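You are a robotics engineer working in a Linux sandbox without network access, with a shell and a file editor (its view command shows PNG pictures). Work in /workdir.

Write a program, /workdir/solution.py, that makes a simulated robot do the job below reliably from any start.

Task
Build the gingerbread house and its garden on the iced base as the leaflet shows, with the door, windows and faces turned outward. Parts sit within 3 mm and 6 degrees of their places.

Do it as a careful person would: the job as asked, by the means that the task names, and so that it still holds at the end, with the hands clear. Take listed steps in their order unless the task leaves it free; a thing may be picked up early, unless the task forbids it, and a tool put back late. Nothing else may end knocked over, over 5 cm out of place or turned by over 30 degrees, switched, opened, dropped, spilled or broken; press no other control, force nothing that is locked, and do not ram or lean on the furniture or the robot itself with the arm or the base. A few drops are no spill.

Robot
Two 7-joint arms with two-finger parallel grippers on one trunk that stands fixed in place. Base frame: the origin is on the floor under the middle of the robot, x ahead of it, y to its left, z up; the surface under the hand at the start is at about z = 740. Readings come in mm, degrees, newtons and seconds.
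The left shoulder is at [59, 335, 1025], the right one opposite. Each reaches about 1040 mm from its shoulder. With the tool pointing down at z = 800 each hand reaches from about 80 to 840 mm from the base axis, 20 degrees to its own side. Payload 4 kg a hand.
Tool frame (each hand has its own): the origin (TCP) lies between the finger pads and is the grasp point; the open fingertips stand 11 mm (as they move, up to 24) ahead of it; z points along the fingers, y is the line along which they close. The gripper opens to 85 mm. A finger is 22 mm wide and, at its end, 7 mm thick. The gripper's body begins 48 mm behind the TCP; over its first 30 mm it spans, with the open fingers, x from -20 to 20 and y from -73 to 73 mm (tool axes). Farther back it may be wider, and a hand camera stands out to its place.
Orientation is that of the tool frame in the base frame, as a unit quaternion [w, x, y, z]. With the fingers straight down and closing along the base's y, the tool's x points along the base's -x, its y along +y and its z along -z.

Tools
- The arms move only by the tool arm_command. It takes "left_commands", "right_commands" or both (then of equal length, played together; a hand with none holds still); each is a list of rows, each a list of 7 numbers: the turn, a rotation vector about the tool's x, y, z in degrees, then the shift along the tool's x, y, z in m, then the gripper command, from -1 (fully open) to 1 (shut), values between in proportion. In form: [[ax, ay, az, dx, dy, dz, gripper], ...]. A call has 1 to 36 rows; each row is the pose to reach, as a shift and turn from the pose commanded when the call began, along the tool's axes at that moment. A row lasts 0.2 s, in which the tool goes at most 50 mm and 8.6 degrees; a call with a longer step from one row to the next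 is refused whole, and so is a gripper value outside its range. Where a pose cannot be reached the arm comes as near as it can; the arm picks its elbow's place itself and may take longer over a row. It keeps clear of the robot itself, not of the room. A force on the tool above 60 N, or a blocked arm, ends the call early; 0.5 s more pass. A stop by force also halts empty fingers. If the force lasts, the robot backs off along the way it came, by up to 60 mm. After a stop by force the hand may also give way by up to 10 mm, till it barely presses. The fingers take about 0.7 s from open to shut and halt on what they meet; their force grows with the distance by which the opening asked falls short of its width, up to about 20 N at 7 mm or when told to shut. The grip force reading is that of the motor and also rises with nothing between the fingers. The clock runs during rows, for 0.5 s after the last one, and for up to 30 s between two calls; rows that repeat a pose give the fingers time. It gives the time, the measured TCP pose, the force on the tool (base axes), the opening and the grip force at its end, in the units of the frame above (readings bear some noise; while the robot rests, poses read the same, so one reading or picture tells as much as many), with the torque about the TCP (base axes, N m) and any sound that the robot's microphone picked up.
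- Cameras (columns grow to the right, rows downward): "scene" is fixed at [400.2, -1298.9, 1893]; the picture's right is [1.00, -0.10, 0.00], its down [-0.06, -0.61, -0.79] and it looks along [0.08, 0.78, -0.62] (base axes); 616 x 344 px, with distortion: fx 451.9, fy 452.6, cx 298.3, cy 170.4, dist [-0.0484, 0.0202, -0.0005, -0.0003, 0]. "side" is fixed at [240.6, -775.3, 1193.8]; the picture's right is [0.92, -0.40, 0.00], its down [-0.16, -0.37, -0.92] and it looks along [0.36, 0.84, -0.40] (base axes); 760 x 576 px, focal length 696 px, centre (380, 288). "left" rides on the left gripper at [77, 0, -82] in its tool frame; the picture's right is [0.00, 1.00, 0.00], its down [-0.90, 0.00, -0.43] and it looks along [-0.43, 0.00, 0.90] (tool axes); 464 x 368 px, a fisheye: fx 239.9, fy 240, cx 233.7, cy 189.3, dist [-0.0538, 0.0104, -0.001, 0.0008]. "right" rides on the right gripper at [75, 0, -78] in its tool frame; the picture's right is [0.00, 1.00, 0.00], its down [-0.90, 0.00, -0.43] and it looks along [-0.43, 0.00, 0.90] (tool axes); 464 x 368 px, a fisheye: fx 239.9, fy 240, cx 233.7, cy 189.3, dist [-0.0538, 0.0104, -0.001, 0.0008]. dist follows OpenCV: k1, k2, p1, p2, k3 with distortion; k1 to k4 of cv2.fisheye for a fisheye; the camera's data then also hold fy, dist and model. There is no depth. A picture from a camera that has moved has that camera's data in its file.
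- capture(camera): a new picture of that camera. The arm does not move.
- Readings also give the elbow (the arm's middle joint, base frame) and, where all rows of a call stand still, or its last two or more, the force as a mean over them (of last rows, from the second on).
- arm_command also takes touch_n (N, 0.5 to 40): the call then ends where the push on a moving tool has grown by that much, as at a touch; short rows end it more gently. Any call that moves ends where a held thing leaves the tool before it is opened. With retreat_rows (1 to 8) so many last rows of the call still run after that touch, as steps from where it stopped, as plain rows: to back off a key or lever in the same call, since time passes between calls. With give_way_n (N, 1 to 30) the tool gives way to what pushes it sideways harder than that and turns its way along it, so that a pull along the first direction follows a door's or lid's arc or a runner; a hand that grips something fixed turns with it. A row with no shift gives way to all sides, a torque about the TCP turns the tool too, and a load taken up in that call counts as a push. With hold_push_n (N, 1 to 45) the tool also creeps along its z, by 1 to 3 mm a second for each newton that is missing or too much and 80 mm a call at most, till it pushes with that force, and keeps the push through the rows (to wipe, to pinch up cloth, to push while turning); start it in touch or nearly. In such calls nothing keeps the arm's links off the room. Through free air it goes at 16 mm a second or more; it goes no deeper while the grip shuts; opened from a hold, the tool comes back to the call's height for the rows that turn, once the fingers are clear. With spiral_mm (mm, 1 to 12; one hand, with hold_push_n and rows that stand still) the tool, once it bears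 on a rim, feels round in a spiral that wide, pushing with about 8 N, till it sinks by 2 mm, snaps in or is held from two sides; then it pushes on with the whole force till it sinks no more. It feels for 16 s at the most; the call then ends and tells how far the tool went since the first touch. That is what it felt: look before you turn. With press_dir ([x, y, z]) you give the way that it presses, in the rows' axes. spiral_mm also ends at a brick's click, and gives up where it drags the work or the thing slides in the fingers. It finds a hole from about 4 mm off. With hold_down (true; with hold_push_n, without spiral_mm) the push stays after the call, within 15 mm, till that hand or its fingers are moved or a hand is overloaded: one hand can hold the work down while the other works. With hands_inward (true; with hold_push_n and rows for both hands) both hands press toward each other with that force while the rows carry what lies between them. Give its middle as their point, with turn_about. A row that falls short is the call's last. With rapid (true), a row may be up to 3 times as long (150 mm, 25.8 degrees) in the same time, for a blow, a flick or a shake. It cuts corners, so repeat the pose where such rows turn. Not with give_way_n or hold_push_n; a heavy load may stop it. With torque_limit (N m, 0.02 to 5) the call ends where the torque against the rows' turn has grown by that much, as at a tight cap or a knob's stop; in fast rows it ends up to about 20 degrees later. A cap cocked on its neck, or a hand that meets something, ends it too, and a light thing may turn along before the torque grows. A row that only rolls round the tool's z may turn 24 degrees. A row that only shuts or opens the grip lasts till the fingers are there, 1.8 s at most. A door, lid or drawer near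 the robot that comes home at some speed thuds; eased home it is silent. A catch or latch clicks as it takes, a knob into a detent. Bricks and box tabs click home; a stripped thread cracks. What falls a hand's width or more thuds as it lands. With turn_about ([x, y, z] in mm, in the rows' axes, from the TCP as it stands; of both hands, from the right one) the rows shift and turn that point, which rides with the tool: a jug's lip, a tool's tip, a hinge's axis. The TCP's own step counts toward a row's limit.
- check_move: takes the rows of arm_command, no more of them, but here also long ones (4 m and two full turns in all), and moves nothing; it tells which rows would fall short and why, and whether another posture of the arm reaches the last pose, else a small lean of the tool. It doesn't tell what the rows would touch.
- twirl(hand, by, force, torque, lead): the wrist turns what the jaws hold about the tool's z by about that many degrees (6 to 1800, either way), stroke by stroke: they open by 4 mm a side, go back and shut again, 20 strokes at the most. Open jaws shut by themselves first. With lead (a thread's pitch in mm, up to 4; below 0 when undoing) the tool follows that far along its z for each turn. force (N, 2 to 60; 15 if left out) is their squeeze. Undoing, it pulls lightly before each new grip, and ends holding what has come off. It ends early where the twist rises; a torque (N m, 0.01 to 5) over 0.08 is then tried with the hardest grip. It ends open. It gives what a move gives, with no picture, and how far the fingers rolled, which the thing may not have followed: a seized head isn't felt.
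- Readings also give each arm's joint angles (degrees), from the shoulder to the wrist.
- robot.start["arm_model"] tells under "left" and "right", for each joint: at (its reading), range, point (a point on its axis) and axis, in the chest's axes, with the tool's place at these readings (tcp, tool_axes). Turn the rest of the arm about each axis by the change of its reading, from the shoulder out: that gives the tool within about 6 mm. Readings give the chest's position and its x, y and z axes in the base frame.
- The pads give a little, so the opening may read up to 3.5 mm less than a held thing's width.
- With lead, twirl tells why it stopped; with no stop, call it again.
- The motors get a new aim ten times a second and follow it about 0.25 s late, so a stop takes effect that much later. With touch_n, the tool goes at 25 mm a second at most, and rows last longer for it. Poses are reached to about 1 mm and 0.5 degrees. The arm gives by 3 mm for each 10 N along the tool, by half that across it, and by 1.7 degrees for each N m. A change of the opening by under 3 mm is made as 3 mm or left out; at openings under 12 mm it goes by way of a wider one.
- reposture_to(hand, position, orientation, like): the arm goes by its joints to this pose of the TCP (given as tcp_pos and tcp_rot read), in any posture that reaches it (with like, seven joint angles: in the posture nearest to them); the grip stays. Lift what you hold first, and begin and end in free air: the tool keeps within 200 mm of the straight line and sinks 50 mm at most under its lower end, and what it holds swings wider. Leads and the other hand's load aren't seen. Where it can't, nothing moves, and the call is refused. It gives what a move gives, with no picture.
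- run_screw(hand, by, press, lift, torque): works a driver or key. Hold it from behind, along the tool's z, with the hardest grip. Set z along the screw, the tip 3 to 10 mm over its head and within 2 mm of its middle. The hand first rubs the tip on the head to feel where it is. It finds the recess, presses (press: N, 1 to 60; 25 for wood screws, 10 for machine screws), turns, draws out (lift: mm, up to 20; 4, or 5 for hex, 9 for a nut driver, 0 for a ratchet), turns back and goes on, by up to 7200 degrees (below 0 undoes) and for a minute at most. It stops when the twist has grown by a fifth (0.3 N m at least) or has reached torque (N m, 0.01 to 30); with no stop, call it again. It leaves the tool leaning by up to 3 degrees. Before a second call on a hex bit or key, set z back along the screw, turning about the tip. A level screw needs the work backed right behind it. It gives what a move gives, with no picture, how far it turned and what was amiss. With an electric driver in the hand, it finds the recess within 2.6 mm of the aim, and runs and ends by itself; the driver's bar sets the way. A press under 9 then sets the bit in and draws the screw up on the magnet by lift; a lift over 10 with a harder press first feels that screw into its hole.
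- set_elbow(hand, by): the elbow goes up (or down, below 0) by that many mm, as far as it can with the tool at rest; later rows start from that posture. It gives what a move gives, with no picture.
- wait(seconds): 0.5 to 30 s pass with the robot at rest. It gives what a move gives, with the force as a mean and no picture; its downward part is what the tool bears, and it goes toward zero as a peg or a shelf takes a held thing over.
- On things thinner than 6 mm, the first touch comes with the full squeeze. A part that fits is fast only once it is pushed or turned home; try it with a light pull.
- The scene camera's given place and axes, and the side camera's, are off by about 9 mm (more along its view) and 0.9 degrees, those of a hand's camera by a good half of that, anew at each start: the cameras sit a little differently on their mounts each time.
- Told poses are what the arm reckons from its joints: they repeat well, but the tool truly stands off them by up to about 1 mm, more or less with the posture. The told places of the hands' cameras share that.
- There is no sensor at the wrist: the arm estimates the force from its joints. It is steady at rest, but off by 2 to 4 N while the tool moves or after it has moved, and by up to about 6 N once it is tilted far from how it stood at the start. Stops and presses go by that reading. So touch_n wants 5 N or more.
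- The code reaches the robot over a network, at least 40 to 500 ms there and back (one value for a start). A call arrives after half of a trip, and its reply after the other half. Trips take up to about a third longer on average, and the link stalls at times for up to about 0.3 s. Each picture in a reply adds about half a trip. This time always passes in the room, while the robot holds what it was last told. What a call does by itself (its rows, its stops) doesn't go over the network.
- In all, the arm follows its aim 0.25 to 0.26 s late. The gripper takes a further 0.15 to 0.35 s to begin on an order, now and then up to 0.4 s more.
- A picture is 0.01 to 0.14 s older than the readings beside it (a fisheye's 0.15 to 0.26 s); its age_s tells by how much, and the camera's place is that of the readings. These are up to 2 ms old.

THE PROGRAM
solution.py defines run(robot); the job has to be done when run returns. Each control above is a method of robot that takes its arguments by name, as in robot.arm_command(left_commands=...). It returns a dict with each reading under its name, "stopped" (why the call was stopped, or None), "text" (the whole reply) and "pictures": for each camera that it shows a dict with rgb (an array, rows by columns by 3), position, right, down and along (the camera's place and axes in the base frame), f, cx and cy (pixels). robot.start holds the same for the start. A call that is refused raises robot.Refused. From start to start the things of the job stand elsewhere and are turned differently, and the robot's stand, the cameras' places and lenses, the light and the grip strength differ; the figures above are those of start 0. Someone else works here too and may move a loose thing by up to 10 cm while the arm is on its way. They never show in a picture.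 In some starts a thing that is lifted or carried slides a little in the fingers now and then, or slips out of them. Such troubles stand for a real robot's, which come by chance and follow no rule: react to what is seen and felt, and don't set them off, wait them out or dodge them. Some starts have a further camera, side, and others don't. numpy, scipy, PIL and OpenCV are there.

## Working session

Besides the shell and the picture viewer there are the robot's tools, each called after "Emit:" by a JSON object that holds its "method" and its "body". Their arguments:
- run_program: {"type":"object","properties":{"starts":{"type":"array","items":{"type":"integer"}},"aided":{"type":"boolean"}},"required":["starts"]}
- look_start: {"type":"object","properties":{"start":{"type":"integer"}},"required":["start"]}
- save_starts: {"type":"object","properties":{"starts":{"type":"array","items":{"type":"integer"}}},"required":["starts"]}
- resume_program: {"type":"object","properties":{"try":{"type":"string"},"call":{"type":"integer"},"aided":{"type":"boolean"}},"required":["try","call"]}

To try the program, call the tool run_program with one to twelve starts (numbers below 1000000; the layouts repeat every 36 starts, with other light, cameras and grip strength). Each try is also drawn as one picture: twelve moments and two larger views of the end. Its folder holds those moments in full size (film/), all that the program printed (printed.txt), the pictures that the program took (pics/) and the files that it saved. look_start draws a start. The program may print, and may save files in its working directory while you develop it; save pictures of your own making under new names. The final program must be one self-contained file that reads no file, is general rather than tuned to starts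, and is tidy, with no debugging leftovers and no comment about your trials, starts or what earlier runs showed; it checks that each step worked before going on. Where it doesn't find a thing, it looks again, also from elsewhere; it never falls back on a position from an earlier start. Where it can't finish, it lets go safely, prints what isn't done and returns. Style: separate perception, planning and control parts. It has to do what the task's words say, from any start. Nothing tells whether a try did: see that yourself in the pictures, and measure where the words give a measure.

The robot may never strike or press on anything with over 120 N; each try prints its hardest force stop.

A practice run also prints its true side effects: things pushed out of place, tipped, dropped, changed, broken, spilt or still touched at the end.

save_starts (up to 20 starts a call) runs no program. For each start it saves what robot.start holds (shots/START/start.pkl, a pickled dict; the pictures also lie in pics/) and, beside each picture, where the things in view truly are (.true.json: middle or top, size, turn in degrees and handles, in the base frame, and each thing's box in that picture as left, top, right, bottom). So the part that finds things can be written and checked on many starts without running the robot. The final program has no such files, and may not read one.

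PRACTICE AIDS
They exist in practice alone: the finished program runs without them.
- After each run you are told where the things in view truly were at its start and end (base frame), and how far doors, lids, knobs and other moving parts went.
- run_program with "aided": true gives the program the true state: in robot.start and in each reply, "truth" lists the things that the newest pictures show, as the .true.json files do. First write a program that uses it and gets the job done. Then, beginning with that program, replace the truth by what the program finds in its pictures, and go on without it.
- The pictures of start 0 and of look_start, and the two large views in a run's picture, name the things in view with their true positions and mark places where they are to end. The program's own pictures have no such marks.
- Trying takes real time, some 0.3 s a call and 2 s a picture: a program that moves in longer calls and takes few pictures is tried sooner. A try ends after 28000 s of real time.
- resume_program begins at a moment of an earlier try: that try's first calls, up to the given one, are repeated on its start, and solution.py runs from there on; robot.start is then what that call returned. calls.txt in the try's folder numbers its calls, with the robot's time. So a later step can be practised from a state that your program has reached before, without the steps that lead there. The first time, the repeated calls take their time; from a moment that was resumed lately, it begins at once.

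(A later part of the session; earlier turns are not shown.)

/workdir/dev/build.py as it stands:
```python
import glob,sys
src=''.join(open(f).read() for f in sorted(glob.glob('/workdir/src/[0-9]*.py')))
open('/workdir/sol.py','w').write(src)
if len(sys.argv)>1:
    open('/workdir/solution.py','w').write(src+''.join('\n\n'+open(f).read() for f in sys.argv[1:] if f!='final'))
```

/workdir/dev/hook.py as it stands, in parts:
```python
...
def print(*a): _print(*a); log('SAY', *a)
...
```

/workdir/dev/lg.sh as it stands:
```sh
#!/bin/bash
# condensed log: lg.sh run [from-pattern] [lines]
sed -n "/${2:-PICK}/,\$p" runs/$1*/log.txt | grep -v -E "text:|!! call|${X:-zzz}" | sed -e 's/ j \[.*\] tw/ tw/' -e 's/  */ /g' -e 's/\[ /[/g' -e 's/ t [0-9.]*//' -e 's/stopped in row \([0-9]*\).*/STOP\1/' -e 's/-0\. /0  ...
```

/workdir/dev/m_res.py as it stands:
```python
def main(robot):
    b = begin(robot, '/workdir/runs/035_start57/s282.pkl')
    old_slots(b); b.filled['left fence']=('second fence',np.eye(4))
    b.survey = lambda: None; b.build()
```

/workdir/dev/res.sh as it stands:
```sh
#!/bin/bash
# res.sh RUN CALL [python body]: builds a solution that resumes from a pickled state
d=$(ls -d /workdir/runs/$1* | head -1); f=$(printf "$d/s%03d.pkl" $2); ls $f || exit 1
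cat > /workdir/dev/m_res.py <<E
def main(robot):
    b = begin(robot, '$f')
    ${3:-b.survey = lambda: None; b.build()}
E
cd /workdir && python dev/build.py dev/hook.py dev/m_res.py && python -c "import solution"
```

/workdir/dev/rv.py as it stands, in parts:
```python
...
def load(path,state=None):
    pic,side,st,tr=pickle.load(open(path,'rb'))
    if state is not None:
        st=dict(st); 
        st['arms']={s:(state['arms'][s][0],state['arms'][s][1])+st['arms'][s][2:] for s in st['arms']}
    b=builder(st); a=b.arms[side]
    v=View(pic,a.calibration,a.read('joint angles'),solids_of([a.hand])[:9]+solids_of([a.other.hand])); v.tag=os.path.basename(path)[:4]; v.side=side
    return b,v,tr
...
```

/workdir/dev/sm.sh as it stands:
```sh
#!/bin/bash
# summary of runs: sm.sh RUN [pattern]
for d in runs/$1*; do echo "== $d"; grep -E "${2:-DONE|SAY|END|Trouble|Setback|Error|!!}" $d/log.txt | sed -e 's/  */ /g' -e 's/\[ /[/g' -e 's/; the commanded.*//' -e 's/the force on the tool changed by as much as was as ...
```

```bash
cd /workdir && X="fit base|locate|cal |^ *\[" W=150 dev/lg.sh 039_start19 PICK 130 | cut -c1-130
```

```text
PICK peppermint stick left call 28 cost 2.2 lean 0 hold [-12.07 0 22.75 -18.82 0 179.01] cpu 34
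 move 29 left [627.19 182.65 822.75] err [0.7 -0.85 -0.26 -0.05 0.06 0.05] F [-1.2, 1.3, -0.9] w 24.2 0.0 tw -8 
 look v030 left
 stick (array([638.2 , 177.16, 745. ]), 155.2, 0.0)
 move 31 left [627.24 182.23 807.75] err [-0.12 -0.01 -0.02 0.07 0.07 -0.29] F [1.2, 1.0, -2.9] w 24.2 0.0 tw -9 
 move 32 left [627.24 182.23 767.75] err [-0.31 0.12 0.38 0.01 -0.05 0.17] F [0.5, 0.8, -0.7] w 24.2 0.1 tw -10 
 grip 33 left 9.0 10.1 0.9
 grip 34 left 24 24.2 0.1
 grip 35 left 8.93 9.8 1.7
 grip 36 left 24 23.8 0.0
 grip 37 left 8.86 9.8 1.4
 grip 38 left 24 23.8 0.0
 grip 39 left 8.79 9.8 1.6
 grip 40 left 24 23.8 0.1
 grip 41 left 8.72 9.8 1.4
 grip 42 left 24 23.8 0.1
 move 43 left [627.24 182.23 822.75] err [0.06 -0.17 -0.3 0 -0.04 0.18] F [0.3, 0.3, 0.0] w 23.8 0.0 tw -7 
SAY the hand missed the peppermint stick
PICK peppermint stick left call 43 cost 2.2 lean 0 hold [-12.07 0 22.75 -18.82 0 179.01] cpu 42
 move 44 left [627.24 182.23 822.75] err [-0.11 -0.22 -0.13 0 -0.04 0.18] F [0.2, 0.4, 0.1] w 23.8 0.0 tw -7 
 look v045 left
 stick (array([639.74, 177.94, 745. ]), 152.9, 0.0)
 move 46 left [628.98 183.43 807.75] err [-0.06 0.28 0.19 -0.02 -0.21 -0.05] F [0.9, 0.5, -1.3] w 23.8 0.1 tw -5 
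 move 47 left [628.98 183.43 767.75] err [-0.32 0.06 0.06 -0.01 -0.21 -0.06] F [-0.2, -1.2, -0.7] w 23.8 0.1 tw -7 
 grip 48 left 9.0 9.8 0.0
 grip 49 left 24 24.6 0.1
 grip 50 left 8.93 9.4 0.1
 grip 51 left 24 24.2 0.1
 grip 52 left 8.86 8.2 0.1
 grip 53 left 24 24.2 0.0
 grip 54 left 8.79 8.6 0.1
 grip 55 left 24 24.6 0.0
 grip 56 left 8.72 9.0 0.1
 grip 57 left 24 23.8 0.1
 move 58 left [628.98 183.43 822.75] err [0.12 0.34 -0.09 0.03 0.01 -0.04] F [-1.6, 1.1, -1.7] w 24.2 0.1 tw -4 
SAY the hand missed the peppermint stick
PICK peppermint stick left call 58 cost 2.2 lean 0 hold [-12.07 0 22.75 -18.82 0 179.01] cpu 51
 move 59 left [628.98 183.43 822.75] err [-0.03 0.38 0.19 0.04 0.01 -0.15] F [-1.6, 1.2, -1.7] w 24.2 0.0 tw -4 
 look v060 left
 stick (array([676.44, 221.4 , 745. ]), 154.4, 0.0)
SAY the peppermint stick has moved
PICK peppermint stick left call 60 cost 2.2 lean 0 hold [-12.07 0 22.75 -18.82 0 179.01] cpu 59
 move 61 left [665.55 226.61 822.75] err [0.06 -0.61 -0.14 0.22 -0.06 -0.08] F [1.2, -0.8, -0.1] w 23.8 0.0 tw 2 
 look v062 left
 stick (array([677. , 220.81, 745. ]), 153.6, 0.0)
 move 63 left [666.18 226.17 807.75] err [0.31 0.02 -0.49 0.17 -0.03 0.18] F [-0.4, 1.4, -1.0] w 24.2 0.1 tw 3 
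 move 64 left [666.18 226.17 767.75] err [0.22 -0.16 0.33 0.15 -0.15 0.16] F [-0.3, -0.7, 1.0] w 23.8 0.1 tw 2 
 grip 65 left 9.0 10.1 0.6
 grip 66 left 24 24.2 0.0
 grip 67 left 8.93 9.8 2.1
 move 68 left [666.64 226.25 782.88] err [0.21 0 -0.17 -0.33 0.01 -0.03] F [-0.8, -0.1, -2.0] w 9.8 2.3 tw 3 
PUT free spot call 68
 move 69 left [590 -188.3 798.38] err [-0.21 1.29 0.59 -0.05 0.08 -0.12] F [0.6, 1.3, -1.2] w 9.8 2.5 tw 46 
 look v070 left
 fit peppermint stick 1 [-0.37 -0.6 6.21 -0.07 -2.8 0.47] 43/61
 measured True peppermint stick true nt stick [-2.41 0.88 6.59] dyaw 0.4 tilt 29
 move 71 left [589.38 -186.51 797.35] err [-0.04 -0.38 -1.31 -0.05 0.04 -0.22] F [-0.7, 0.4, -0.8] w 9.8 2.6 tw 47 
 move 72 left [589.39 -186.49 774.34] err [-0.44 -0.21 0.34 -0.04 -0.13 -0.16] F [-1.0, 0.8, -0.8] w 9.8 2.6 tw 47 
 look v073 left
 fit peppermint stick 1 [-0.5 -0.11 -1.3 -0.01 1.01 0.02] 31/61
 measured True peppermint stick true nt stick [-1.73 0.8 5.7 ] dyaw -1.2 tilt 29
 grip 74 left 17 16.4 0.1
 move 75 left [589.68 -185.38 824.18] err [0.38 0.26 -0.54 0 0 0.01] F [-1.4, 0.5, -1.0] w 16.4 0.2 tw 47 
PICK door gable left call 75 cost 0.0 lean 0 hold [0 0 115.38 0 0 180 ] cpu 60
 move 76 left [667.73 391.14 923.91] err [-0.28 -1.67 -0.59 0.4 0.06 0.16] F [-1.3, 1.2, -0.7] w 28.5 0.1 tw 88 
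 look v077 left
 fit wall rack 1 [2.31 -3.73 -0.01 0 0 0.1 ] 389/461
 fit door gable 1 [0.12 -0.07 0.01 -0.15 0.02 -0.18] 95/116
 move 78 left [663.96 391.99 913.38] err [-0.29 -0.67 -0.14 0.01 -0.08 0 ] F [-0.4, 0.5, 0.1] w 28.5 0.1 tw 88 
 move 79 left [663.96 392. 873.38] err [-0.28 -0.43 0.78 0.01 -0.08 -0.01] F [-0.6, 2.0, 0.9] w 28.5 0.0 tw 87 
 grip 80 left 23 23.8 0.1
 grip 81 left 6.4 7.0 0.0
 grip 82 left 23 23.0 0.1
 grip 83 left 6.33 6.6 1.6
 grip 84 left 23 22.6 0.0
 grip 85 left 6.260000000000001 6.6 3.8
 move 86 left [664.34 392.26 887.8 ] err [0.17 -0.75 0.69 0.01 -0.05 0.01] F [0.6, 1.5, -1.5] w 6.6 3.6 tw 87 
PUT door gable call 86
 move 87 left [416.18 22.94 892.79] err [-1.55 -0.36 0.36 0.21 -0.06 -0.16] F [0.2, 0.2, -1.2] w 6.6 3.1 tw -74 
 look v088 left
 slid [1.5 0 0 ] true or gable [1.24 -0.25 0.56] dyaw 0.1 tilt 0
 move 89 left [415.19 21.01 885.78] err [0.21 0.01 -0.25 -0.3 -0.07 0.36] F [0.4, 0.7, 0.0] w 6.6 3.2 tw -74 
 move 90 left [415.15 21.64 870.79] err [-0.24 0.33 0.27 -0.21 -0.05 0.25] F [0.2, -0.1, 0.7] w 6.6 3.8 tw -75 
 look v091 left
 slid [0 0 32.] true or gable [1.01 0.57 -31.51] dyaw 0.2 tilt 0
 move 92 left [415.02 21.25 860.79] err [0.89 0.88 -3.23 -0.29 0.18 0.17] F [-1.3, -0.1, 5.6] w 6.6 3.7 tw -75 
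 look v093 left
 slid [0 0 0.] true or gable [-0.36 -1.44 -25.03] dyaw 0.7 tilt 0
 move 94 left [415.61 19.64 853.79] err [0.96 -0.32 -1.82 0.18 0.36 0.13] F [-0.2, 2.8, 6.2] w 7.0 3.3 tw -77 
 move 95 left [415.17 19.24 838.77] err [0.49 -0.64 -13.14 0.26 0.16 -0.02] F [0.7, 2.9, -0.8] w 7.0 3.4 tw -77 STOP3
 look v096 left
 slid [0 0 16.] true or gable [-0.8 -1.77 -27.91] dyaw 0.9 tilt 1
 move 97 left [415.43 20.04 844.76] err [-0.65 0.83 -5.54 -0.11 -0.02 0.11] F [-1.9, 1.7, 7.7] w 7.0 4.6 tw -77 
 look v098 left
 slid [0.5 0 0 ] true or gable [-0.62 -2.26 -27.32] dyaw 1.5 tilt 1
 move 99 left [417.16 19.04 837.8 ] err [0.02 -0.39 -1.3 0.26 0.06 -0.01] F [-0.2, 3.8, 9.0] w 8.6 7.5 tw -77 
 move 100 left [417.19 18.73 822.78] err [0.36 -1.08 -12.73 0.32 -0.06 -0.23] F [0.2, 3.0, -1.2] w 7.4 4.5 tw -78 STOP4
 look v101 left
 slid [0 0 6.] true or gable [-2.72 -2.24 -18.49] dyaw 0.7 tilt 1
 move 102 left [417.17 20.03 838.78] err [-0.72 0.29 0.08 -0.1 -0.13 0.11] F [-1.2, 3.7, -2.5] w 7.4 5.4 tw -77 
 look v103 left
 slid [-1. 0 -4.] true or gable [-1.25 -3.02 -13.7 ] dyaw 1.4 tilt 1
 move 104 left [414.67 18.32 835.8 ] err [0.33 0.64 -1.49 -0.24 0.03 0.15] F [-2.6, 3.8, 1.1] w 8.6 6.8 tw -78 
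 move 105 left [414.53 18.57 820.82] err [0.72 0.2 -14.88 -0.17 0.02 0.1 ] F [1.0, 2.6, -0.5] w 7.4 4.8 tw -78 STOP3
 look v106 left
 slid [0 0 0.] true or gable [-0.09 -2.84 -13.69] dyaw 2.0 tilt 1
 move 107 left [415.18 18.94 842.82] err [-1.3 0.41 0.32 -0.1 -0.13 0 ] F [0.0, 2.1, -1.9] w 7.4 5.4 tw -78 
 look v108 left
 slid [1. 0 0.] true or gable [-1. -2.85 -14.5 ] dyaw 2.3 tilt 1
 move 109 left [415.09 17.41 835.8 ] err [-0.46 0.07 -1.8 0.19 -0.05 0.13] F [0.0, 4.8, 1.1] w 8.6 7.4 tw -79 
 move 110 left [415.2 17.23 820.79] err [0.74 -0.12 -14.82 0.25 -0.01 0.09] F [-1.9, 3.4, -0.6] w 8.2 5.9 tw -79 STOP4
 look v111 left
 slid [0 0 0.] true or gable [-1.62 -2.66 -14.6 ] dyaw 1.5 tilt 1
 move 112 left [415.77 17.94 842.78] err [-1.18 0.31 1.18 0 0 -0.13] F [-0.2, 3.1, -3.2] w 8.2 5.4 tw -79 
 look v113 left
 slid [0 0 0.] true or gable [-0.45 -2.29 -14.6 ] dyaw 1.7 tilt 1
 move 114 left [415.9 14.7 835.8] err [-0.67 -0.03 -1.31 0.02 0.16 0.13] F [-0.6, 4.9, 1.4] w 9.0 8.4 tw -80 
 move 115 left [415.72 14.62 820.79] err [0.61 -0.38 -14.63 0.16 -0.09 -0.02] F [-0.5, 4.9, 0.5] w 8.6 6.9 tw -79 STOP4
 look v116 left
 slid [0 0 -0.] true or gable [-1.25 -3.81 -14.39] dyaw 1.4 tilt 1
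 move 117 left [416.06 15.54 842.79] err [-1.07 1.19 1.21 -0.25 0.08 -0.24] F [0.4, 2.7, -2.9] w 8.2 6.4 tw -80 
PUT old place call 117
 move 118 left [660.48 394.4 844.81] err [-0.11 1.07 -0.66 0.07 0.76 -0.23] F [0.1, 0.8, 1.1] w 6.6 3.0 tw 85 STOP19
SAY the left arm was stopped: STOP19
PICK door gable left call 118 cost 0.0 lean 0 hold [0 0 115.38 0 0 180 ] cpu 68
SAY the door gable slipped out of the hand
PICK door gable left call 119 cost 0.2 lean 0 hold [0 0 115.38 0 0 180 ] cpu 69
 move 120 left [668.41 391.79 1056.47] err [0.35 0.82 0.23 -0.03 -0.03 0.18] F [-1.1, 0.1, -1.3] w 30.0 0.1 tw 95 
 look v121 left
 fit door gable 1 [15.26 1.41 0 0 0 2.5 ] 53/152
```

```bash
cd /workdir && X="fit base|locate|cal |^ *\[" W=150 dev/lg.sh 039_start22 "PICK second roof" 14; grep -A1 '!!' runs/039_start22/log.txt | cut -c1-400; dev/sm.sh 039_start22 "DONE|slid|PICK"; X="fit base|^ *\[" dev/lg.sh 039_start5 "PUT free" 200 | grep -v -E "look|move" | head -50; grep -B3 "falls short" runs/039_start5/log.txt
```

```text
PICK second roof right call 143 cost 1.5 lean 0 hold [-2.77 -4.8 34.57 28.18 16.27 -117.39] cpu 64
 move 144 right [465.96 320.81 826.93] err [0.37 0.56 0.87 -0.3 0.09 0.26] F [0.6, -0.4, -1.6] w 34.8 0.0 tw 68 
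 look v145 right
 fit second roof 1 [-0.64 -0.93 -0.01 0 0 -0.1 ] 228/240
 move 146 right [464.93 320.49 814.56] err [0.88 0.09 0.5 -0.28 0.11 0.04] F [-0.8, 0.3, -1.1] w 34.8 0.0 tw 69 
 move 147 right [464.93 320.49 774.56] err [0.17 0.17 1.16 0.08 -0.06 0.13] F [0.8, -1.1, -0.1] w 34.8 0.0 tw 71 
 grip 148 right 17.8 19.6 4.2
 move 149 right [465.75 320.77 789.11] err [0.25 0.34 0.13 0.14 -0.04 0.24] F [-0.3, -1.0, -2.6] w 19.6 4.5 tw 71 
PUT left roof call 149
SAY the second roof slipped out of the hand
PICK second roof right call 150 cost 0.7 lean 0 hold [-2.77 -4.8 34.57 28.18 16.27 -117.39] cpu 65
 move 151 right [502.49 228.31 1005.09] err [0.02 -0.08 -0.54 0 -0.06 -0.01] F [-0.7, -0.1, -0.8] w 34.8 0.0 tw 43 
 look v152 right
 fit second roof 1 [-12.42 5.67 0 0 0 0.83] 9/293
   !! call 39 arm_command stopped in row 2 (left hand): the held thing left the tool; the commanded pose is now the measured one []
      text: time_s: 114.0 | left_tcp_pos: [525.8, 132.1, 768.4] | left_tcp_rot: [0.066, 0.927, 0.311, -0.197] | left_ft_force: [-1.5, -0.1, -0.9] | left_mean force: [-1.51, -0.02, -0.91] | left_ft_torque: [0.17, -0.16, 0.19] | left_gripper_width: 18.4 | left_finger_force: 0.0 | left_joint angles: [25.5, 57.4, 25.9, 77.5, -40.2, 73.0, -23.8] | left_elbow: [383.9, 182.1, 1249.0] | right_tcp_pos: [27
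--
   !! call 150 arm_command stopped in row 6 (right hand): the held thing left the tool; the commanded pose is now the measured one ['heard: crash']
      text: time_s: 387.3 | left_tcp_pos: [279.2, 539.5, 1089.7] | left_tcp_rot: [0.0, 0.97, 0.245, 0.001] | left_ft_force: [-0.4, -0.8, -0.1] | left_ft_torque: [0.37, 0.12, 0.18] | left_gripper_width: 85.2 | left_finger_force: 0.1 | left_joint angles: [-1.7, -2.8, 40.6, 100.6, 1.8, 81.5, 13.7] | left_elbow: [43.0, 335.9, 1444.9] | right_tcp_pos: [494.0, 230.9, 950.0] | right_tcp_rot: [-0.082, 0.9
== runs/039_start22
PICK peppermint stick left call 28 cost 2.8 lean 0 hold [16.92 -0. 23.36 37.42 0. 176.07] cpu 35
PICK peppermint stick left call 43 cost 2.8 lean 0 hold [16.92 -0. 23.36 37.42 0. 176.07] cpu 43
PICK door gable left call 56 cost 0.2 lean 0 hold [-0. 0. 115.38 0. -0. 0. ] cpu 44
 slid [-1. -0. 0.] true or gable [0.35 0.27 -0.69] dyaw 0.1 tilt 0
 slid [0. 0. -0.] true or gable [0.59 0.55 0.21] dyaw -0.0 tilt 0
 DONE door gable est err [0.66 0.89 -0.61 -0.25 -0.07 0.61] true or gable [0.68 0.62 0.2 ] dyaw 0.8 tilt 0
PICK window gable left call 74 cost 1.2 lean 3 hold [0. -0. 115.38 0. -0. 180. ] cpu 48
 slid [1.5 -0. 0. ] true ow gable [0.25 -0.25 0.44] dyaw 0.3 tilt 0
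 slid [-0. 0. 0.] true ow gable [0.06 -0.37 0.14] dyaw 0.7 tilt 0
 DONE window gable est err [0.12 -0.63 -1.2 -0.08 0.11 0.9 ] true ow gable [0.18 -0.66 0.2 ] dyaw 0.8 tilt 0
PICK front wall left call 91 cost 0.0 lean 0 hold [0. -0. 74.38 0. -0. 180. ] cpu 52
 slid [-1. -0. -0.] true ead wall [1.3 -0.83 0.75] dyaw 0.0 tilt 1
 slid [0. 0. 0.] true ead wall [0.94 -1.46 0.56] dyaw 0.0 tilt 1
 DONE right wall est err [1.27 1.64 -1.61 0.71 -0.04 -0.19] true ead wall [1.56 -0.78 0.01] dyaw -0.2 tilt 0
PICK rear wall left call 106 cost 0.0 lean 0 hold [-0. 0. 74.38 0. -0. 0. ] cpu 56
 slid [3. 0. -0.] true ead wall [-0.09 -0.02 -0.16] dyaw -0.1 tilt 1
 slid [0. -0. 0.] true ead wall [-1.09 -0.03 0.16] dyaw -0.2 tilt 0
 DONE left wall est err [-0.52 1.87 -2.12 0.07 0.1 -0.17] true ead wall [-0.7 0.74 0. ] dyaw -0.2 tilt 0
PICK first roof right call 127 cost 1.0 lean 0 hold [-1.48 -2.56 34.16 7.33 -12.69 59.69] cpu 60
 DONE right roof est err [0.49 1.4 -0.87 0.31 0.11 -0.12] true ead roof [0.8 1.58 1.92] dyaw -0.2 tilt 40
PICK second roof right call 143 cost 1.5 lean 0 hold [-2.77 -4.8 34.57 28.18 16.27 -117.39] cpu 64
PICK second roof right call 150 cost 0.7 lean 0 hold [-2.77 -4.8 34.57 28.18 16.27 -117.39] cpu 65
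PUT free spot call 35
 fit peppermint stick 1 [-2.08 0.34 1.65 0 -0.73 0.07] 40/49
 measured True peppermint stick true nt stick [-0.82 -0.15 1.51] dyaw -0.1 tilt 24
 fit peppermint stick 1 [-1.02 0.09 -1.18 0 0.46 -0.11] 31/49
 measured True peppermint stick true nt stick [-1.6 -0.68 0.69] dyaw 0.9 tilt 24
 grip 41 left 17 17.7 0.0
 locate base True [567.56 -10.72 752.62] 3.8
 locate wall rack True [702.98 368.08 751.81] -97.7
 locate garden rack True [719.6 -302.02 752.82] -95.5
 locate first roof True [465.12 -271.78 739.87] 49.2
 locate second roof True [486.6 338.14 732.34] 94.1
 locate leaflet True [819.19 49.71 740.11] -90.2
SAY the right arm falls short
PICK door gable left call 62 cost 0.3 lean 0 hold [0 0 115.38 0 0 180 ] cpu 56
 fit wall rack 1 [-5.84 8. 0 0 0 -0.38] 154/435
 locate wall rack True [714.45 371.48 751.13] -97.8
SAY the door gable was not in its place
PICK door gable left call 67 cost 0.4 lean 0 hold [0 0 115.38 0 0 180 ] cpu 58
 fit wall rack 1 [-0.98 -1.72 0 0 0 0.51] 189/446
 locate wall rack True [714.38 371.06 751.43] -97.8
SAY the door gable was not in its place
PICK door gable left call 71 cost 0.4 lean 0 hold [0 0 115.38 0 0 180 ] cpu 59
 fit wall rack 1 [-1.35 -1.96 0 0 0 0.36] 193/444
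 locate wall rack True [714.59 371.34 751.04] -97.8
SAY the door gable was not in its place
PICK door gable left call 75 cost 0.4 lean 0 hold [0 0 115.38 0 0 180 ] cpu 60
 fit wall rack 1 [-1.03 -2.05 0 0 0 0.43] 184/443
 locate wall rack True [714.38 371.18 750.82] -97.8
SAY the door gable was not in its place
PICK door gable left call 79 cost 0.4 lean 0 hold [0 0 115.38 0 0 180 ] cpu 61
 fit wall rack 1 [-1.17 -1.94 0 0 0 0.39] 199/444
 locate wall rack True [714.49 371.35 751. ] -97.8
SAY the door gable was not in its place
PICK door gable left call 83 cost 0.4 lean 0 hold [0 0 115.38 0 0 180 ] cpu 63
 fit wall rack 1 [-0.83 -2.05 0 0 0 0.36] 199/444
 locate wall rack True [714.51 371.38 751.24] -97.8
SAY the door gable was not in its place
SAY Stopped: the door gable was not in its place. Not done: door gable, window gable, right wall, left wall, right roof, left roof, gingerbread man, s
END sim 214.2 pics 32 cpu 64
  look v060 right t 162.0
  move 61 right [569.64  -2.3  822.08] err [-24.9  -20.19 -34.42  -9.22   7.12 -25.68] F [-0.3, -0.4, -1.1] w 85.3 0.1 j [175 -71  96  78  71  85  66] tw -95 t 164.5 
  move 62 right [569.64  -2.3  822.08] err [-25.83 -19.27 -34.59  -9.16   6.98 -25.16] F [-0.4, -0.4, -1.7] w 85.3 0.1 j [175 -71  96  77  71  84  65] tw -95 t 165.5 
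SAY the right arm falls short
```

```bash
cd /workdir && python -m dev.vw 039_start19 88:held,base 91:held,base; cat /tmp/m1.txt
```

```text
88 door gable [ 2.12 -1.62 -1.16 -0.51  0.28  0.43] 73 80
88 base [-0.08 -0.23 -0.   -0.    0.   -0.03] 199 201
91 door gable [ 1.31 -0.17 -1.87 -0.05  0.98 -0.27] 45 55
91 base [-0.11 -0.21 -0.   -0.    0.   -0.  ] 183 188
 2 filled 15 calls 194 pics 67 cpu 45 ['park', 'The left cane could not be confirmed in its place.', 'The right cane could not be confirmed in its place.']
 5 filled 15 calls 200 pics 68 cpu 58 ['park', 'slide [-18. -15.]', 'The left cane could not be confirmed in its place.', 'The right cane could not be confirmed in its place.']
 7 filled 15 calls 192 pics 67 cpu 46 ['park', 'LIMIT@peppermint stick', 'The left cane could not be confirmed in its place.', 'The right cane could not be confirmed in its place.']
 9 filled 13 calls 174 pics 58 cpu 50 ['park', 'slide [-18. -15.]', 'The left cane could not be confirmed in its place.', 'Stopped: the right cane is out of reach. Not done: right cane, pointed tree.']
11 filled 15 calls 203 pics 68 cpu 57 ['park', 'slide [-71.  13.]', 'HIT@window gable', 'The left cane could not be confirmed in its place.', 'The right cane could not be confirmed in its place.']
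16 filled 15 calls 195 pics 67 cpu 44 ['park', 'HIT@rear wall', 'The left cane could not be confirmed in its place.', 'The right cane could not be confirmed in its place.']
26 filled 15 calls 198 pics 68 cpu 60 ['park', 'slide [-46. -39.]', 'The left cane could not be confirmed in its place.', 'The right cane could not be confirmed in its place.']
28 filled 11 calls 151 pics 48 cpu 46 ['park', 'slide [-165.   29.]', 'Stopped: the left fence is out of reach. Not done: left fence, right cane, left cane, pointed tree.']
13 filled 15 calls 199 pics 68 cpu 45 ['park', 'slide [-36.   0.]', 'The left cane could not be confirmed in its place.', 'The right cane could not be confirmed in its place.']
23 filled 15 calls 205 pics 68 cpu 39 ['park', 'slide [-68. -25.]', 'The left cane could not be confirmed in its place.', 'The right cane could not be confirmed in its place.']
```

View /workdir/v/a.png

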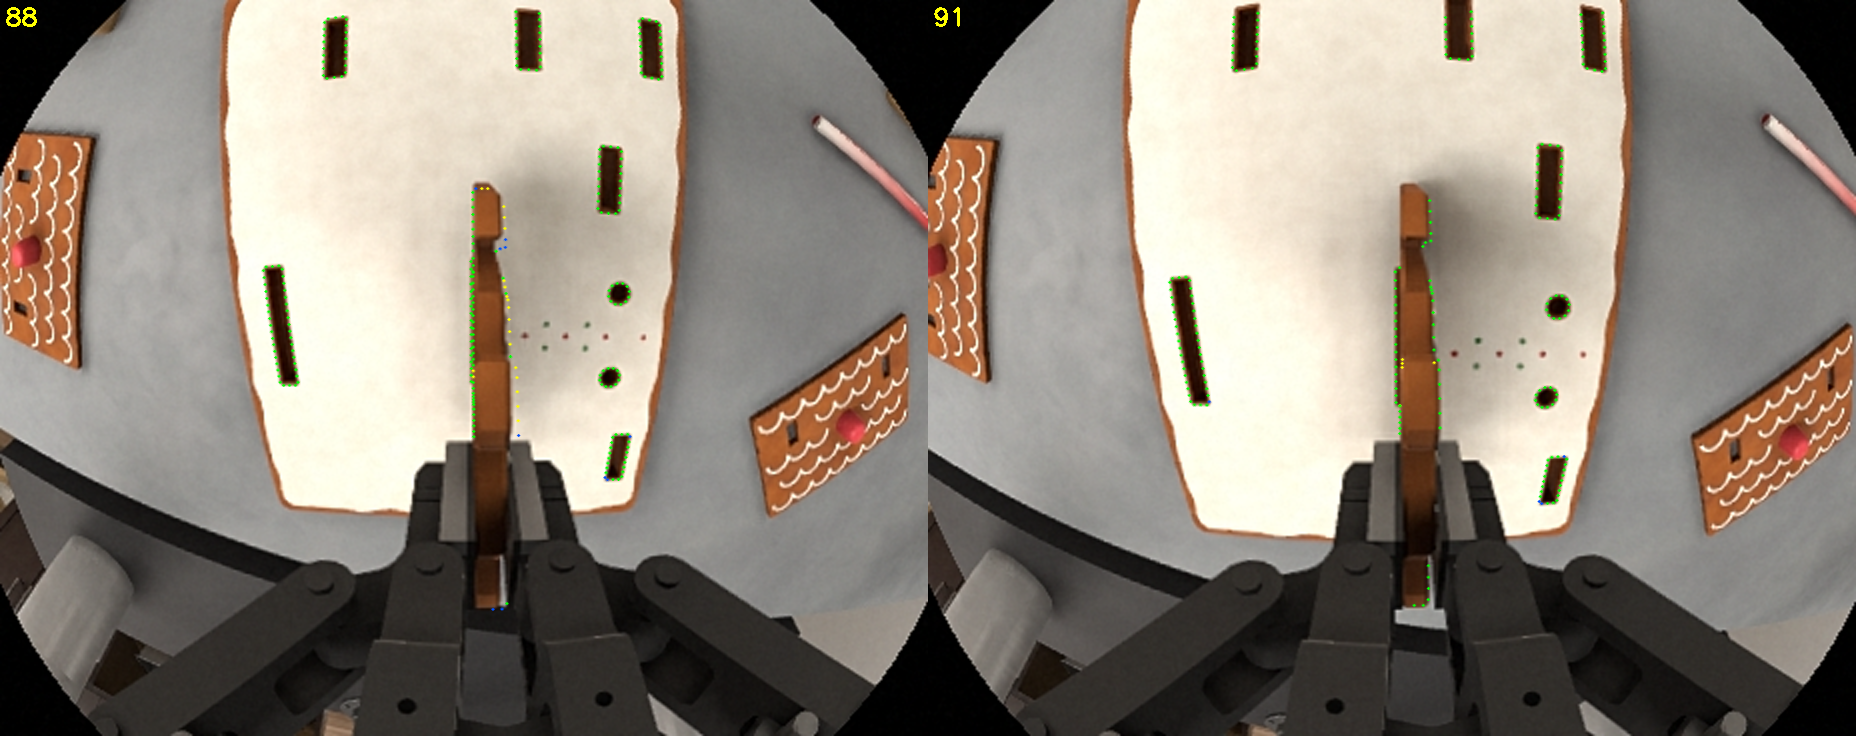

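```bash
cd /workdir && for d in runs/0{18,19,20,21,22,23,24,25,26,27,28,29,30,31,32}_start{14,50}; do [ -d $d ] || continue; echo "== $d: $(grep -E 'grip [0-9]+ [a-z]+ 1[0-9]' $d/log.txt | awk '{printf "%s/%s/%s ",$4,$5,$6}' | cut -c1-90) | $(grep -E '!! call' $d/log.txt | sed -e 's/arm_command stopped in//' -e 's/; the comm.*one//' -e 's/  */ /g' | tr '\n' ' ' | cut -c1-150)"; done; sed -n '/^def main/,$p' runs/027*/solution.py | head -40
```

```text
== runs/018_start50: 15/14.9/0.1 15/14.9/0.1 15/14.9/0.1 15/14.9/0.2 17.8/20.5/5.5  |  !! call 39 row 5 (left hand): the force on the tool changed by as much as was asked; the commanded pose now lies on the row's line, as far along as t
== runs/019_start50: 13.0/13.9/1.0 12.93/13.3/0.0 12.86/13.3/0.3 12.79/12.4/0.1  |  !! call 146 row 1 (right hand): the force on the tool passed its limit at 60 N (the readings are from after the stop) ['heard: crash'] 
== runs/020_start50:  | 
== runs/021_start50:  |  !! call 142 row 5 (right hand): the held thing left the tool ['heard: crash'] 
== runs/022_start50:  |  !! call 141 arm_command None ['heard: crash'] 
== runs/023_start50: 19.0/20.5/3.1 18.5/20.5/5.8 19.0/20.1/3.1 18.5/20.1/6.1 19.0/20.5/3.9 18.5/20.5/7.2 19.0/2 |  !! call 211 row 2 (right hand): the held thing left the tool ['heard: crash'] 
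== runs/024_start50:  | 
== runs/025_start50:  |  !! call 142 row 27 (right hand): the force on the tool passed its limit at 60 N (the readings are from after the stop) ['heard: crash'] 
== runs/026_start50: 18.4/20.1/4.2  |  !! call 159 row 7 (right hand): the held thing left the tool ['heard: crash'] 
== runs/027_start50:  |  !! call 164 row 5 (right hand): the held thing left the tool ['heard: crash'] 
== runs/028_start14:  |  !! call 149 row 5 (right hand): the held thing left the tool [] 
== runs/029_start50:  | 
== runs/032_start50: 17.8/20.1/5.4  |  !! call 177 row 4 (right hand): the held thing left the tool ['heard: crash'] 
def main(robot):
    b = begin(robot, '/workdir/runs/018_start50/s139.pkl')
    arm = b.arms['right']
    for a in b.arms.values(): a.aim = a.told
    arm.asked = 17.8
    start = arm.pose @ frame(z=-15)
    high = shifted(start, (0, 0, 90))
    arm.follow([high], 10)
    for k in range(4):
        r = arm.robot.wait(seconds=10); print('wait', r['right_gripper_width'], r['right_finger_force'], 'crash' in r['text'])
    for name, other in (('vertical', start), ('level', shifted(high, (-60, -150, 0)) @ frame(rz=30)), ('tilt x', high @ frame(rx=35)), ('tilt y', high @ frame(ry=35))):
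        for k in range(16):
            s = arm.follow([other] if k % 2 == 0 else [high], 42)
            if s: break
        print(name, k, arm.opening, arm.read('finger_force'), s, G['r'].t, 'crash' in arm.readings['text'], arm.pose[:3, 3])
        if s: break
```

```bash
cd /workdir && for r in 020 021 022 024 026 027 028 029 030 031; do d=$(ls -d runs/${r}_* | head -1); echo "=== $d"; sed -n '/^def main/,$p' $d/solution.py | grep -v -E "^def main|a.aim = a.told|b.arms\[" | cut -c1-170 | head -12; head -c 420 $d/printed.txt; done
```

```text
=== runs/020_start50
    b = begin(robot, '/workdir/runs/018_start50/s139.pkl')
    places = b.steps[3]
    parts = [t for t in b.scene if t.model is ROOF]
    plan = pair_up(step_plans(b.scene, parts, places, b.base.pose), b.base.pose)[0][1]
    arm.asked = 17.8
    part.parent, part.local, arm.load = arm, inverse(plan.pick.hold.tool), part
    goal = b.base.pose @ plan.goal @ plan.place.release
    end = goal @ frame(z=24) @ inverse(part.local)
    poses = route(arm.side, arm.pose, arm.twist, end, 20, part, b.scene.cloud(without=[part]))
    for pose in even_steps([arm.pose] + poses, 42, 7.8):
        s = arm.follow([pose], 15)
        v = arm.look()
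[ 493. -267.  827.] 20.5 5.5 None [([492.0, -267.0, 808.0], 0)]
[ 491. -260.  866.] 20.5 5.2 None [([490.0, -260.0, 846.0], 1)]
[ 483. -241.  887.] 20.5 5.9 None [([482.0, -239.0, 869.0], 6)]
[ 475. -220.  887.] 20.5 5.3 None [([474.0, -216.0, 868.0], 11)]
[ 468. -200.  887.] 20.5 5.6 None [([467.0, -194.0, 869.0], 15)]
[ 461. -182.  887.] 20.5 5.5 None [([460.0, -175.0, 869.0], 20)]
[ 455. -164.  887.] 20.5 6.1 None=== runs/021_start50
    b = begin(robot, '/workdir/runs/018_start50/s139.pkl')
    places = b.steps[3]
    parts = [t for t in b.scene if t.model is ROOF]
    plan = pair_up(step_plans(b.scene, parts, places, b.base.pose), b.base.pose)[0][1]
    arm.asked = 17.8
    part.parent, part.local, arm.load = arm, inverse(plan.pick.hold.tool), part
    goal = b.base.pose @ plan.goal @ plan.place.release
    end = goal @ frame(z=24) @ inverse(part.local)
    start = arm.pose
    poses = [start] + route(arm.side, arm.pose, arm.twist, end, 20, part, b.scene.cloud(without=[part]))
    for k in range(6):
        s = arm.follow(poses[1:] if k % 2 == 0 else poses[::-1][1:], 42)
0 [431. -99. 888.] 20.5 5.5 None 276.6
1 [ 493. -267.  788.] 20.5 5.5 None 279.9
2 [ 474. -215.  888.] 16.1 0.0 stopped in row 5 (right hand): the held thing left the tool; the commanded pose is now the measured one 281.7
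=== runs/022_start50
    b = begin(robot, '/workdir/runs/018_start50/s139.pkl')
    arm.asked = 17.8
    arm.shift([(0, 0, 100)], 10)
    arm.grip(40)
    print(arm.readings['text'][-200:])
    arm.look()
[249.8, -273.8, 1396.0]
right joints allow a turn about the tool's z of: [200.0, -260.0]
chest position: [0.1, 0.2, 1024.8]
chest axes: [[1.0, 0.0, 0.0], [0.0, 1.0, 0.0], [0.0, 0.0, 1.0]]
heard: crash
=== runs/024_start50
    b = begin(robot, '/workdir/runs/018_start50/s139.pkl')
    arm.asked = 17.8
    start = arm.pose
    far = shifted(start, (-60, -150, 0)) @ frame(rz=30)
    for k in range(24):
        s = arm.follow([far] if k % 2 == 0 else [start], 42)
        print(k, arm.opening, arm.read('finger_force'), s, G['r'].t, 'crash' in arm.readings['text'])
        if s: break
0 20.5 5.3 None 274.3 False
1 20.5 5.2 None 276.4 False
2 20.5 5.6 None 278.3 False
3 20.5 5.3 None 280.0 False
4 20.5 5.1 None 281.9 False
5 20.5 5.9 None 283.8 False
6 20.5 6.1 None 285.7 False
7 20.5 5.5 None 287.5 False
8 20.5 5.4 None 289.3 False
9 20.5 5.6 None 291.1 False
10 20.5 5.1 None 292.8 False
11 20.5 5.3 None 294.8 False
12 20.5 5.1 None 296.6 False
13 20.5 6.0 None 298.4 False
14 20.5 5.5 None 300.3 F=== runs/026_start50
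    b = begin(robot, '/workdir/runs/018_start50/s139.pkl')
    places = b.steps[3]
    parts = [t for t in b.scene if t.model is ROOF]
    plan = pair_up(step_plans(b.scene, parts, places, b.base.pose), b.base.pose)[0][1]
    arm.asked = 35
    arm.shift([(0, 0, 2.0)], 3)
    arm.grip(18.4); print(arm.opening, arm.read('finger_force'))
    arm.shift([(0, 0, 30.0)], 6)
    part.parent, part.local, arm.load = arm, frame(z=2) @ inverse(plan.pick.hold.tool), part
    goal = b.base.pose @ plan.goal @ plan.place.release
    end = goal @ frame(z=24) @ inverse(part.local)
    start = arm.pose
20.1 4.2
0 20.1 4.2 None 278.4 [430.46 -99.61 889.24] [(array([ 0.54,  0.67, 20.69]), 40, -81.0)]
1 20.1 4.4 None 282.1 [ 492.49 -266.84  804.3 ] [(array([-1.38,  0.66, 21.3 ]), 0, -22.0)]
2 20.1 4.3 None 285.8 [ 431.16 -100.52  889.64] [(array([ 0.03,  1.2 , 21.63]), 40, -82.0)]
3 20.1 3.8 None 289.4 [ 492.29 -266.54  804.2 ] [(array([ 0.02,  0.5 , 21.2 ]), 0, -21.0)]
4 20.1 4.2 None 293.1 [ 431.36 -100.12  888.83] === runs/027_start50
    b = begin(robot, '/workdir/runs/018_start50/s139.pkl')
    arm.asked = 17.8
    start = arm.pose @ frame(z=-15)
    high = shifted(start, (0, 0, 90))
    arm.follow([high], 10)
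    for k in range(4):
        r = arm.robot.wait(seconds=10); print('wait', r['right_gripper_width'], r['right_finger_force'], 'crash' in r['text'])
    for name, other in (('vertical', start), ('level', shifted(high, (-60, -150, 0)) @ frame(rz=30)), ('tilt x', high @ frame(rx=35)), ('tilt y', high @ frame(ry=35))):
        for k in range(16):
            s = arm.follow([other] if k % 2 == 0 else [high], 42)
            if s: break
        print(name, k, arm.opening, arm.read('finger_force'), s, G['r'].t, 'crash' in arm.readings['text'], arm.pose[:3, 3])
wait 20.5 5.3 False
wait 20.5 5.3 False
wait 20.5 5.3 False
wait 20.5 5.6 False
vertical 15 20.5 5.7 None 344.8 False [ 492.62 -266.92  892.74]
level 3 16.4 0.1 stopped in row 5 (right hand): the held thing left the tool; the commanded pose is now the measured one 351.8 True [ 493.22 -265.42  892.74]
=== runs/028_start14
    b = begin(robot, '/workdir/runs/018_start50/s139.pkl')
    arm.asked = 17.5
    print(arm.pose[:3, 3], arm.opening, arm.read('finger_force'))
    high = shifted(arm.pose, (0, 0, 100))
    arm.follow([high], 10)
    other = shifted(high, (-60, -150, 0)) @ frame(rz=30)
    for k in range(60):
        s = arm.follow([other] if k % 2 == 0 else [high], 42)
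        if s: break
    print(k, arm.opening, arm.read('finger_force'), s, G['r'].t, 'crash' in arm.readings['text'], arm.pose[:3, 3])
[ 493.45 -266.21  786.78] 20.4 12.4
8 17.3 2.2 stopped in row 5 (right hand): the held thing left the tool; the commanded pose is now the measured one 194.7 False [ 433.38 -416.98  887.04]
=== runs/029_start50
    b = begin(robot, '/workdir/runs/018_start50/s139.pkl')
    arm.asked = 6.4
    print(arm.pose[:3, 3], arm.opening, arm.read('finger_force'))
    high = shifted(arm.pose, (-60, 0, 130))
    arm.follow([shifted(arm.pose, (0, 0, 130)), high], 20)
    other = shifted(high, (-160, -20, 0)) @ frame(rz=30)
    for k in range(60):
        s = arm.follow([other] if k % 2 == 0 else [high], 42)
        if k % 6 == 0 or s:
            arm.look()
            print(k, [(apply(inverse(arm.pose), t['centre']), t['tilt']) for t in G['r'].truth if 'wall' in t['name'] and t['centre'][2] > 850])
        if s: break
[709.87 334.39 836.15] 6.8 3.1
0 [(array([ 0.22, -0.02, 36.64]), 0)]
6 [(array([ 0.54,  0.1 , 36.93]), 1)]
12 [(array([ 0.19,  0.5 , 36.93]), 0)]
18 [(array([-1.27, -0.16, 36.71]), 0)]
24 [(array([-0.37,  0.21, 37.2 ]), 0)]
30 [(array([ 0.06,  0.27, 36.5 ]), 0)]
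36 [(array([-0.26, -0.12, 36.78]), 0)]
42 [(array([-0.6 , -0.41, 37.28]), 1)]
48 [(array([-0.64,  0.94, 36.67]), 1)]
54 [(array([-1.17, -0.06, 37.26]), 1)]
5=== runs/030_start58
    b = begin(robot, '/workdir/runs/018_start50/s139.pkl')
    arm = min(b.arms.values(), key=lambda a: a.told[2, 3])
    arm.asked = 17.8
    print(arm.side, arm.pose[:3, 3], arm.opening, arm.read('finger_force'))
    high = shifted(arm.pose, (0, 0, 190))
    arm.follow([high], 20)
    other = shifted(high, (-30, 150 * arm.sign, 0)) @ frame(rz=30)
    for k in range(60):
        s = arm.follow([other] if k % 2 == 0 else [high], 42)
        if s: break
    print(k, arm.opening, arm.read('finger_force'), s, G['r'].t, 'crash' in arm.readings['text'], arm.pose[:3, 3])
left [469.94 320.43 788.17] 19.9 8.1
59 19.9 7.0 None 281.6 False [470.13 320.77 978.35]
=== runs/031_start57
    b = begin(robot, '/workdir/runs/018_start50/s139.pkl')
    arm = min(b.arms.values(), key=lambda a: a.told[2, 3])
    arm.asked = 17.8
    print(arm.side, arm.pose[:3, 3], arm.opening, arm.read('finger_force'))
    high = shifted(arm.pose, (0, 0, 190))
    arm.follow([high], 20)
    other = shifted(high, (-30, 150 * arm.sign, 0)) @ frame(rz=30)
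    for k in range(60):
        s = arm.follow([other] if k % 2 == 0 else [high], 42)
        if s: break
    print(k, arm.opening, arm.read('finger_force'), s, G['r'].t, 'crash' in arm.readings['text'], arm.pose[:3, 3])
right [481.27 210.02 789.52] 19.9 3.7
59 19.6 4.1 None 327.3 False [480.86 210.62 979.24]
```

```bash
cd /workdir && grep "move .* right" runs/039_start5/log.txt | sed -e 's/err.*j \[/j [/' -e 's/  */ /g' | cut -c1-100; X="fit base|^ *\[" dev/lg.sh 039_start5 "grip 41" 12; python - <<'E'
import pickle
st=pickle.load(open('/workdir/shots/0/start.pkl','rb')); print(st['arm_model']['right']['range'],st['arm_model']['left']['range'])
E
```

```text
 move 2 right [ 500. -210. 1160.] j [-11 27 -50 59 20 102 139] tw -145 t 3.6 
 move 5 right [ 280. -540. 1090.] j [-67 0 -22 99 0 81 156] tw -140 t 17.0 
 move 9 right [552.28 -55.5 903.73] j [ -2 41 -40 89 18 45 120] tw -130 t 28.7 
 move 11 right [570.87 -0.69 820.96] j [ 29 57 -14 58 18 72 68] tw -65 t 31.6 
 move 13 right [528.15 -26.47 873.76] j [ 33 32 -3 100 12 28 24] tw -1 t 34.5 
 move 15 right [576.74 -18.89 820.36] j [ 32 54 14 66 -23 66 -46] tw 65 t 38.9 
 move 17 right [542.6 3.75 857.56] j [ 62 47 36 82 -15 51 -92] tw 130 t 41.7 
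 move 19 right [ 280. -540. 1090.] j [ 42 -13 72 101 13 83 -131] tw 131 t 46.6 
 move 55 right [ 500. -210. 1160.] j [156 -39 92 62 42 110 124] tw -145 t 147.4 
 move 59 right [551.04 -57.11 904.85] j [162 -57 103 92 55 60 94] tw -130 t 162.0 
 move 61 right [569.64 -2.3 822.08] j [175 -71 96 78 71 85 66] tw -95 t 164.5 
 move 62 right [569.64 -2.3 822.08] j [175 -71 96 77 71 84 65] tw -95 t 165.5 
 move 63 right [ 280. -540. 1090.] j [ 73 -46 59 101 39 103 53] tw -95 t 174.8 
 grip 41 left 17 17.7 0.0
 move 42 left [440.4 200.88 818.72] err [0.4 -0.31 -0.52 0 0 0 ] F [0.3, -0.9, -2.8] w 17.7 0.0 tw -45 
 move 43 left [553.52 26.11 795.58] err [0.11 0.49 0.81 0.16 -0.38 -0.01] F [1.3, -1.7, -0.9] w 85.3 0.1 tw -53 
 look v044 left
 move 45 left [553.52 26.11 775.58] err [-0.15 0.12 0.15 0.05 -0.38 -0.01] F [1.3, 0.0, 0.0] w 85.3 0.1 tw -53 
 move 46 left [553.52 26.11 765.58] err [0.79 0.53 -4.42 -0.32 0.3 0.07] F [0.2, 0.8, 2.2] w 85.3 0.1 tw -54 STOP5
 move 47 left [553.39 27.9 775.58] err [-0.13 0.36 0.53 0.14 0.2 0.07] F [1.0, -2.0, -0.6] w 85.3 0.1 tw -54 
 move 48 left [553.39 27.9 765.58] err [-0.04 0.4 -1.18 -0.2 0.19 0.07] F [0.0, -2.0, 4.0] w 85.3 0.2 tw -54 
 move 49 left [533.47 10.67 766.71] err [0.71 -3.11 1.95 0.54 0.02 -0.29] F [4.2, 4.2, -1.5] w 85.7 0.0 tw -57 
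 move 50 left [533.95 14. 795.1 ] err [-0.32 1.3 -0.55 0.04 0.13 0.02] F [1.4, -0.3, -3.5] w 85.3 0.0 tw -56 
 move 52 left [500 210 1160.] err [-0.26 -0.86 -0.5 0.1 0.12 -0.2 ] F [2.5, -1.5, 0.4] w 85.3 0.1 tw 145 
 move 55 right [500 -210 1160.] err [-0.39 0.07 1.2 0.12 0.1 0.43] F [-0.7, -0.5, -1.5] w 85.3 0.0 tw -145 
[[-175.0, 175.0], [-126.0, 126.0], [-175.0, 175.0], [2.0, 145.0], [-175.0, 175.0], [-117.0, 117.0], [-175.0, 175.0]] [[-175.0, 175.0], [-126.0, 126.0], [-175.0, 175.0], [2.0, 145.0], [-175.0, 175.0], [-117.0, 117.0], [-175.0, 175.0]]
```

View /workdir/start0/pics/000_scene.png

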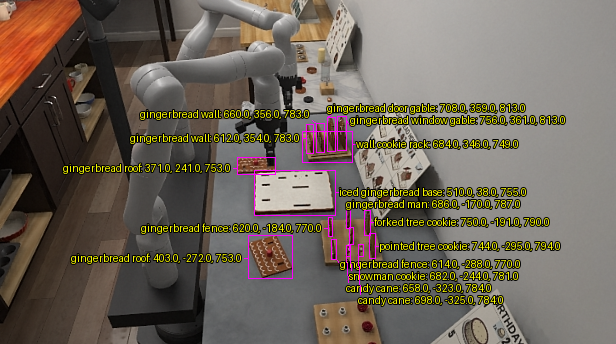

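```bash
cd /workdir && ls runs/039_start5/s*.pkl && python - <<'E'
import pickle
pic,side,st,tr=pickle.load(open('/workdir/runs/039_start5/v044.pkl','rb')); pickle.dump(st,open('/workdir/runs/039_start5/s044.pkl','wb'))
E
dev/res.sh 039_start5 44 "arm=b.arms['left']
    def tb():
        arm.look(); log('BASE',[(t['centre'],t['yaw'],t['tilt']) for t in G['r'].truth if 'iced' in t['name']])
    for push,sh in ((8,(-30,0,0)),(14,(0,-30,0)),(20,(-30,0,0)),(14,(30,30,0))):
        p=apply(b.base.pose,(10,25,fingertip(40)))
        arm.travel(tool_pose('left',p+UP*10,-UP,arm.twist),b.scene,40.0); tb()
        arm.shift([-UP*14],2.5,touch_n=6)
        arm.send([np.zeros(6)]*5,hold_push_n=push); log('F',arm.read('ft_force'),arm.told[:3,3]); arm.aim=arm.told
        arm.shift([np.array(sh)],5,hold_push_n=push); arm.aim=arm.told
        arm.shift([UP*30],8)
        tb(); t=[t for t in G['r'].truth if 'iced' in t['name']][0]; b.base.local=frame(*t['centre'][:2],756,rz=t['yaw'])"
```

```text
runs/039_start5/s029.pkl
runs/039_start5/s062.pkl
runs/039_start5/s067.pkl
runs/039_start5/s071.pkl
runs/039_start5/s075.pkl
runs/039_start5/s079.pkl
runs/039_start5/s083.pkl
/workdir/runs/039_start5/s044.pkl
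```

Emit:
{"method": "resume_program", "body": {"try": "runs/039_start5", "call": 44, "aided": true}}

```text
start 5: the program ran to its end; ended at 160 s after 28 calls; force stops 0; side effects: none; picture: runs/040_start5/film.png
truly, at the start (base frame, mm): iced gingerbread base middle [569.0, -1.0, 748.0], turned 4.0 degrees; gingerbread wall middle [637.0, 394.0, 783.0], turned -97.0 degrees; gingerbread wall middle [685.0, 388.0, 783.0], turned -97.0 degrees; gingerbread door gable middle [732.0, 382.0, 813.0], turned -97.0 degrees; gingerbread window gable middle [780.0, 376.0, 813.0], turned -97.0 degrees; gingerbread fence middle [670.0, -235.0, 770.0], turned -95.0 degrees; gingerbread fence middle [661.0, -339.0, 770.0], turned -95.0 degrees; gingerbread man middle [737.0, -223.0, 787.0], turned -95.0 degrees; snowman cookie middle [730.0, -297.0, 781.0], turned -95.0 degrees; forked tree cookie middle [800.0, -246.0, 790.0], turned -95.0 degrees; pointed tree cookie middle [791.0, -350.0, 794.0], turned -95.0 degrees; gingerbread roof middle [483.0, 346.0, 753.0], turned 95.0 degrees; candy cane middle [703.0, -375.0, 784.0], turned -95.0 degrees; gingerbread roof middle [479.0, -266.0, 753.0], turned 50.0 degrees; candy cane middle [743.0, -378.0, 784.0], turned -95.0 degrees; peppermint stick middle [586.0, 150.0, 745.0], turned 108.0 degrees
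truly, at the end (base frame, mm): iced gingerbread base middle [563.0, -3.0, 748.0], turned 4.0 degrees; gingerbread wall middle [637.0, 394.0, 783.0], turned -97.0 degrees; gingerbread wall middle [685.0, 388.0, 783.0], turned -97.0 degrees; gingerbread door gable middle [732.0, 382.0, 813.0], turned -97.0 degrees; gingerbread window gable middle [780.0, 376.0, 813.0], turned -97.0 degrees; gingerbread fence middle [670.0, -235.0, 770.0], turned -95.0 degrees; gingerbread fence middle [661.0, -339.0, 770.0], turned -95.0 degrees; gingerbread man middle [737.0, -223.0, 787.0], turned -95.0 degrees; snowman cookie middle [730.0, -297.0, 781.0], turned -95.0 degrees; forked tree cookie middle [800.0, -246.0, 790.0], turned -95.0 degrees; pointed tree cookie middle [791.0, -350.0, 794.0], turned -95.0 degrees; gingerbread roof middle [483.0, 346.0, 753.0], turned 95.0 degrees; candy cane middle [703.0, -375.0, 784.0], turned -95.0 degrees; gingerbread roof middle [479.0, -266.0, 753.0], turned 50.0 degrees; candy cane middle [743.0, -378.0, 784.0], turned -95.0 degrees; peppermint stick middle [438.0, 201.0, 745.0], turned 90.0 degrees
```

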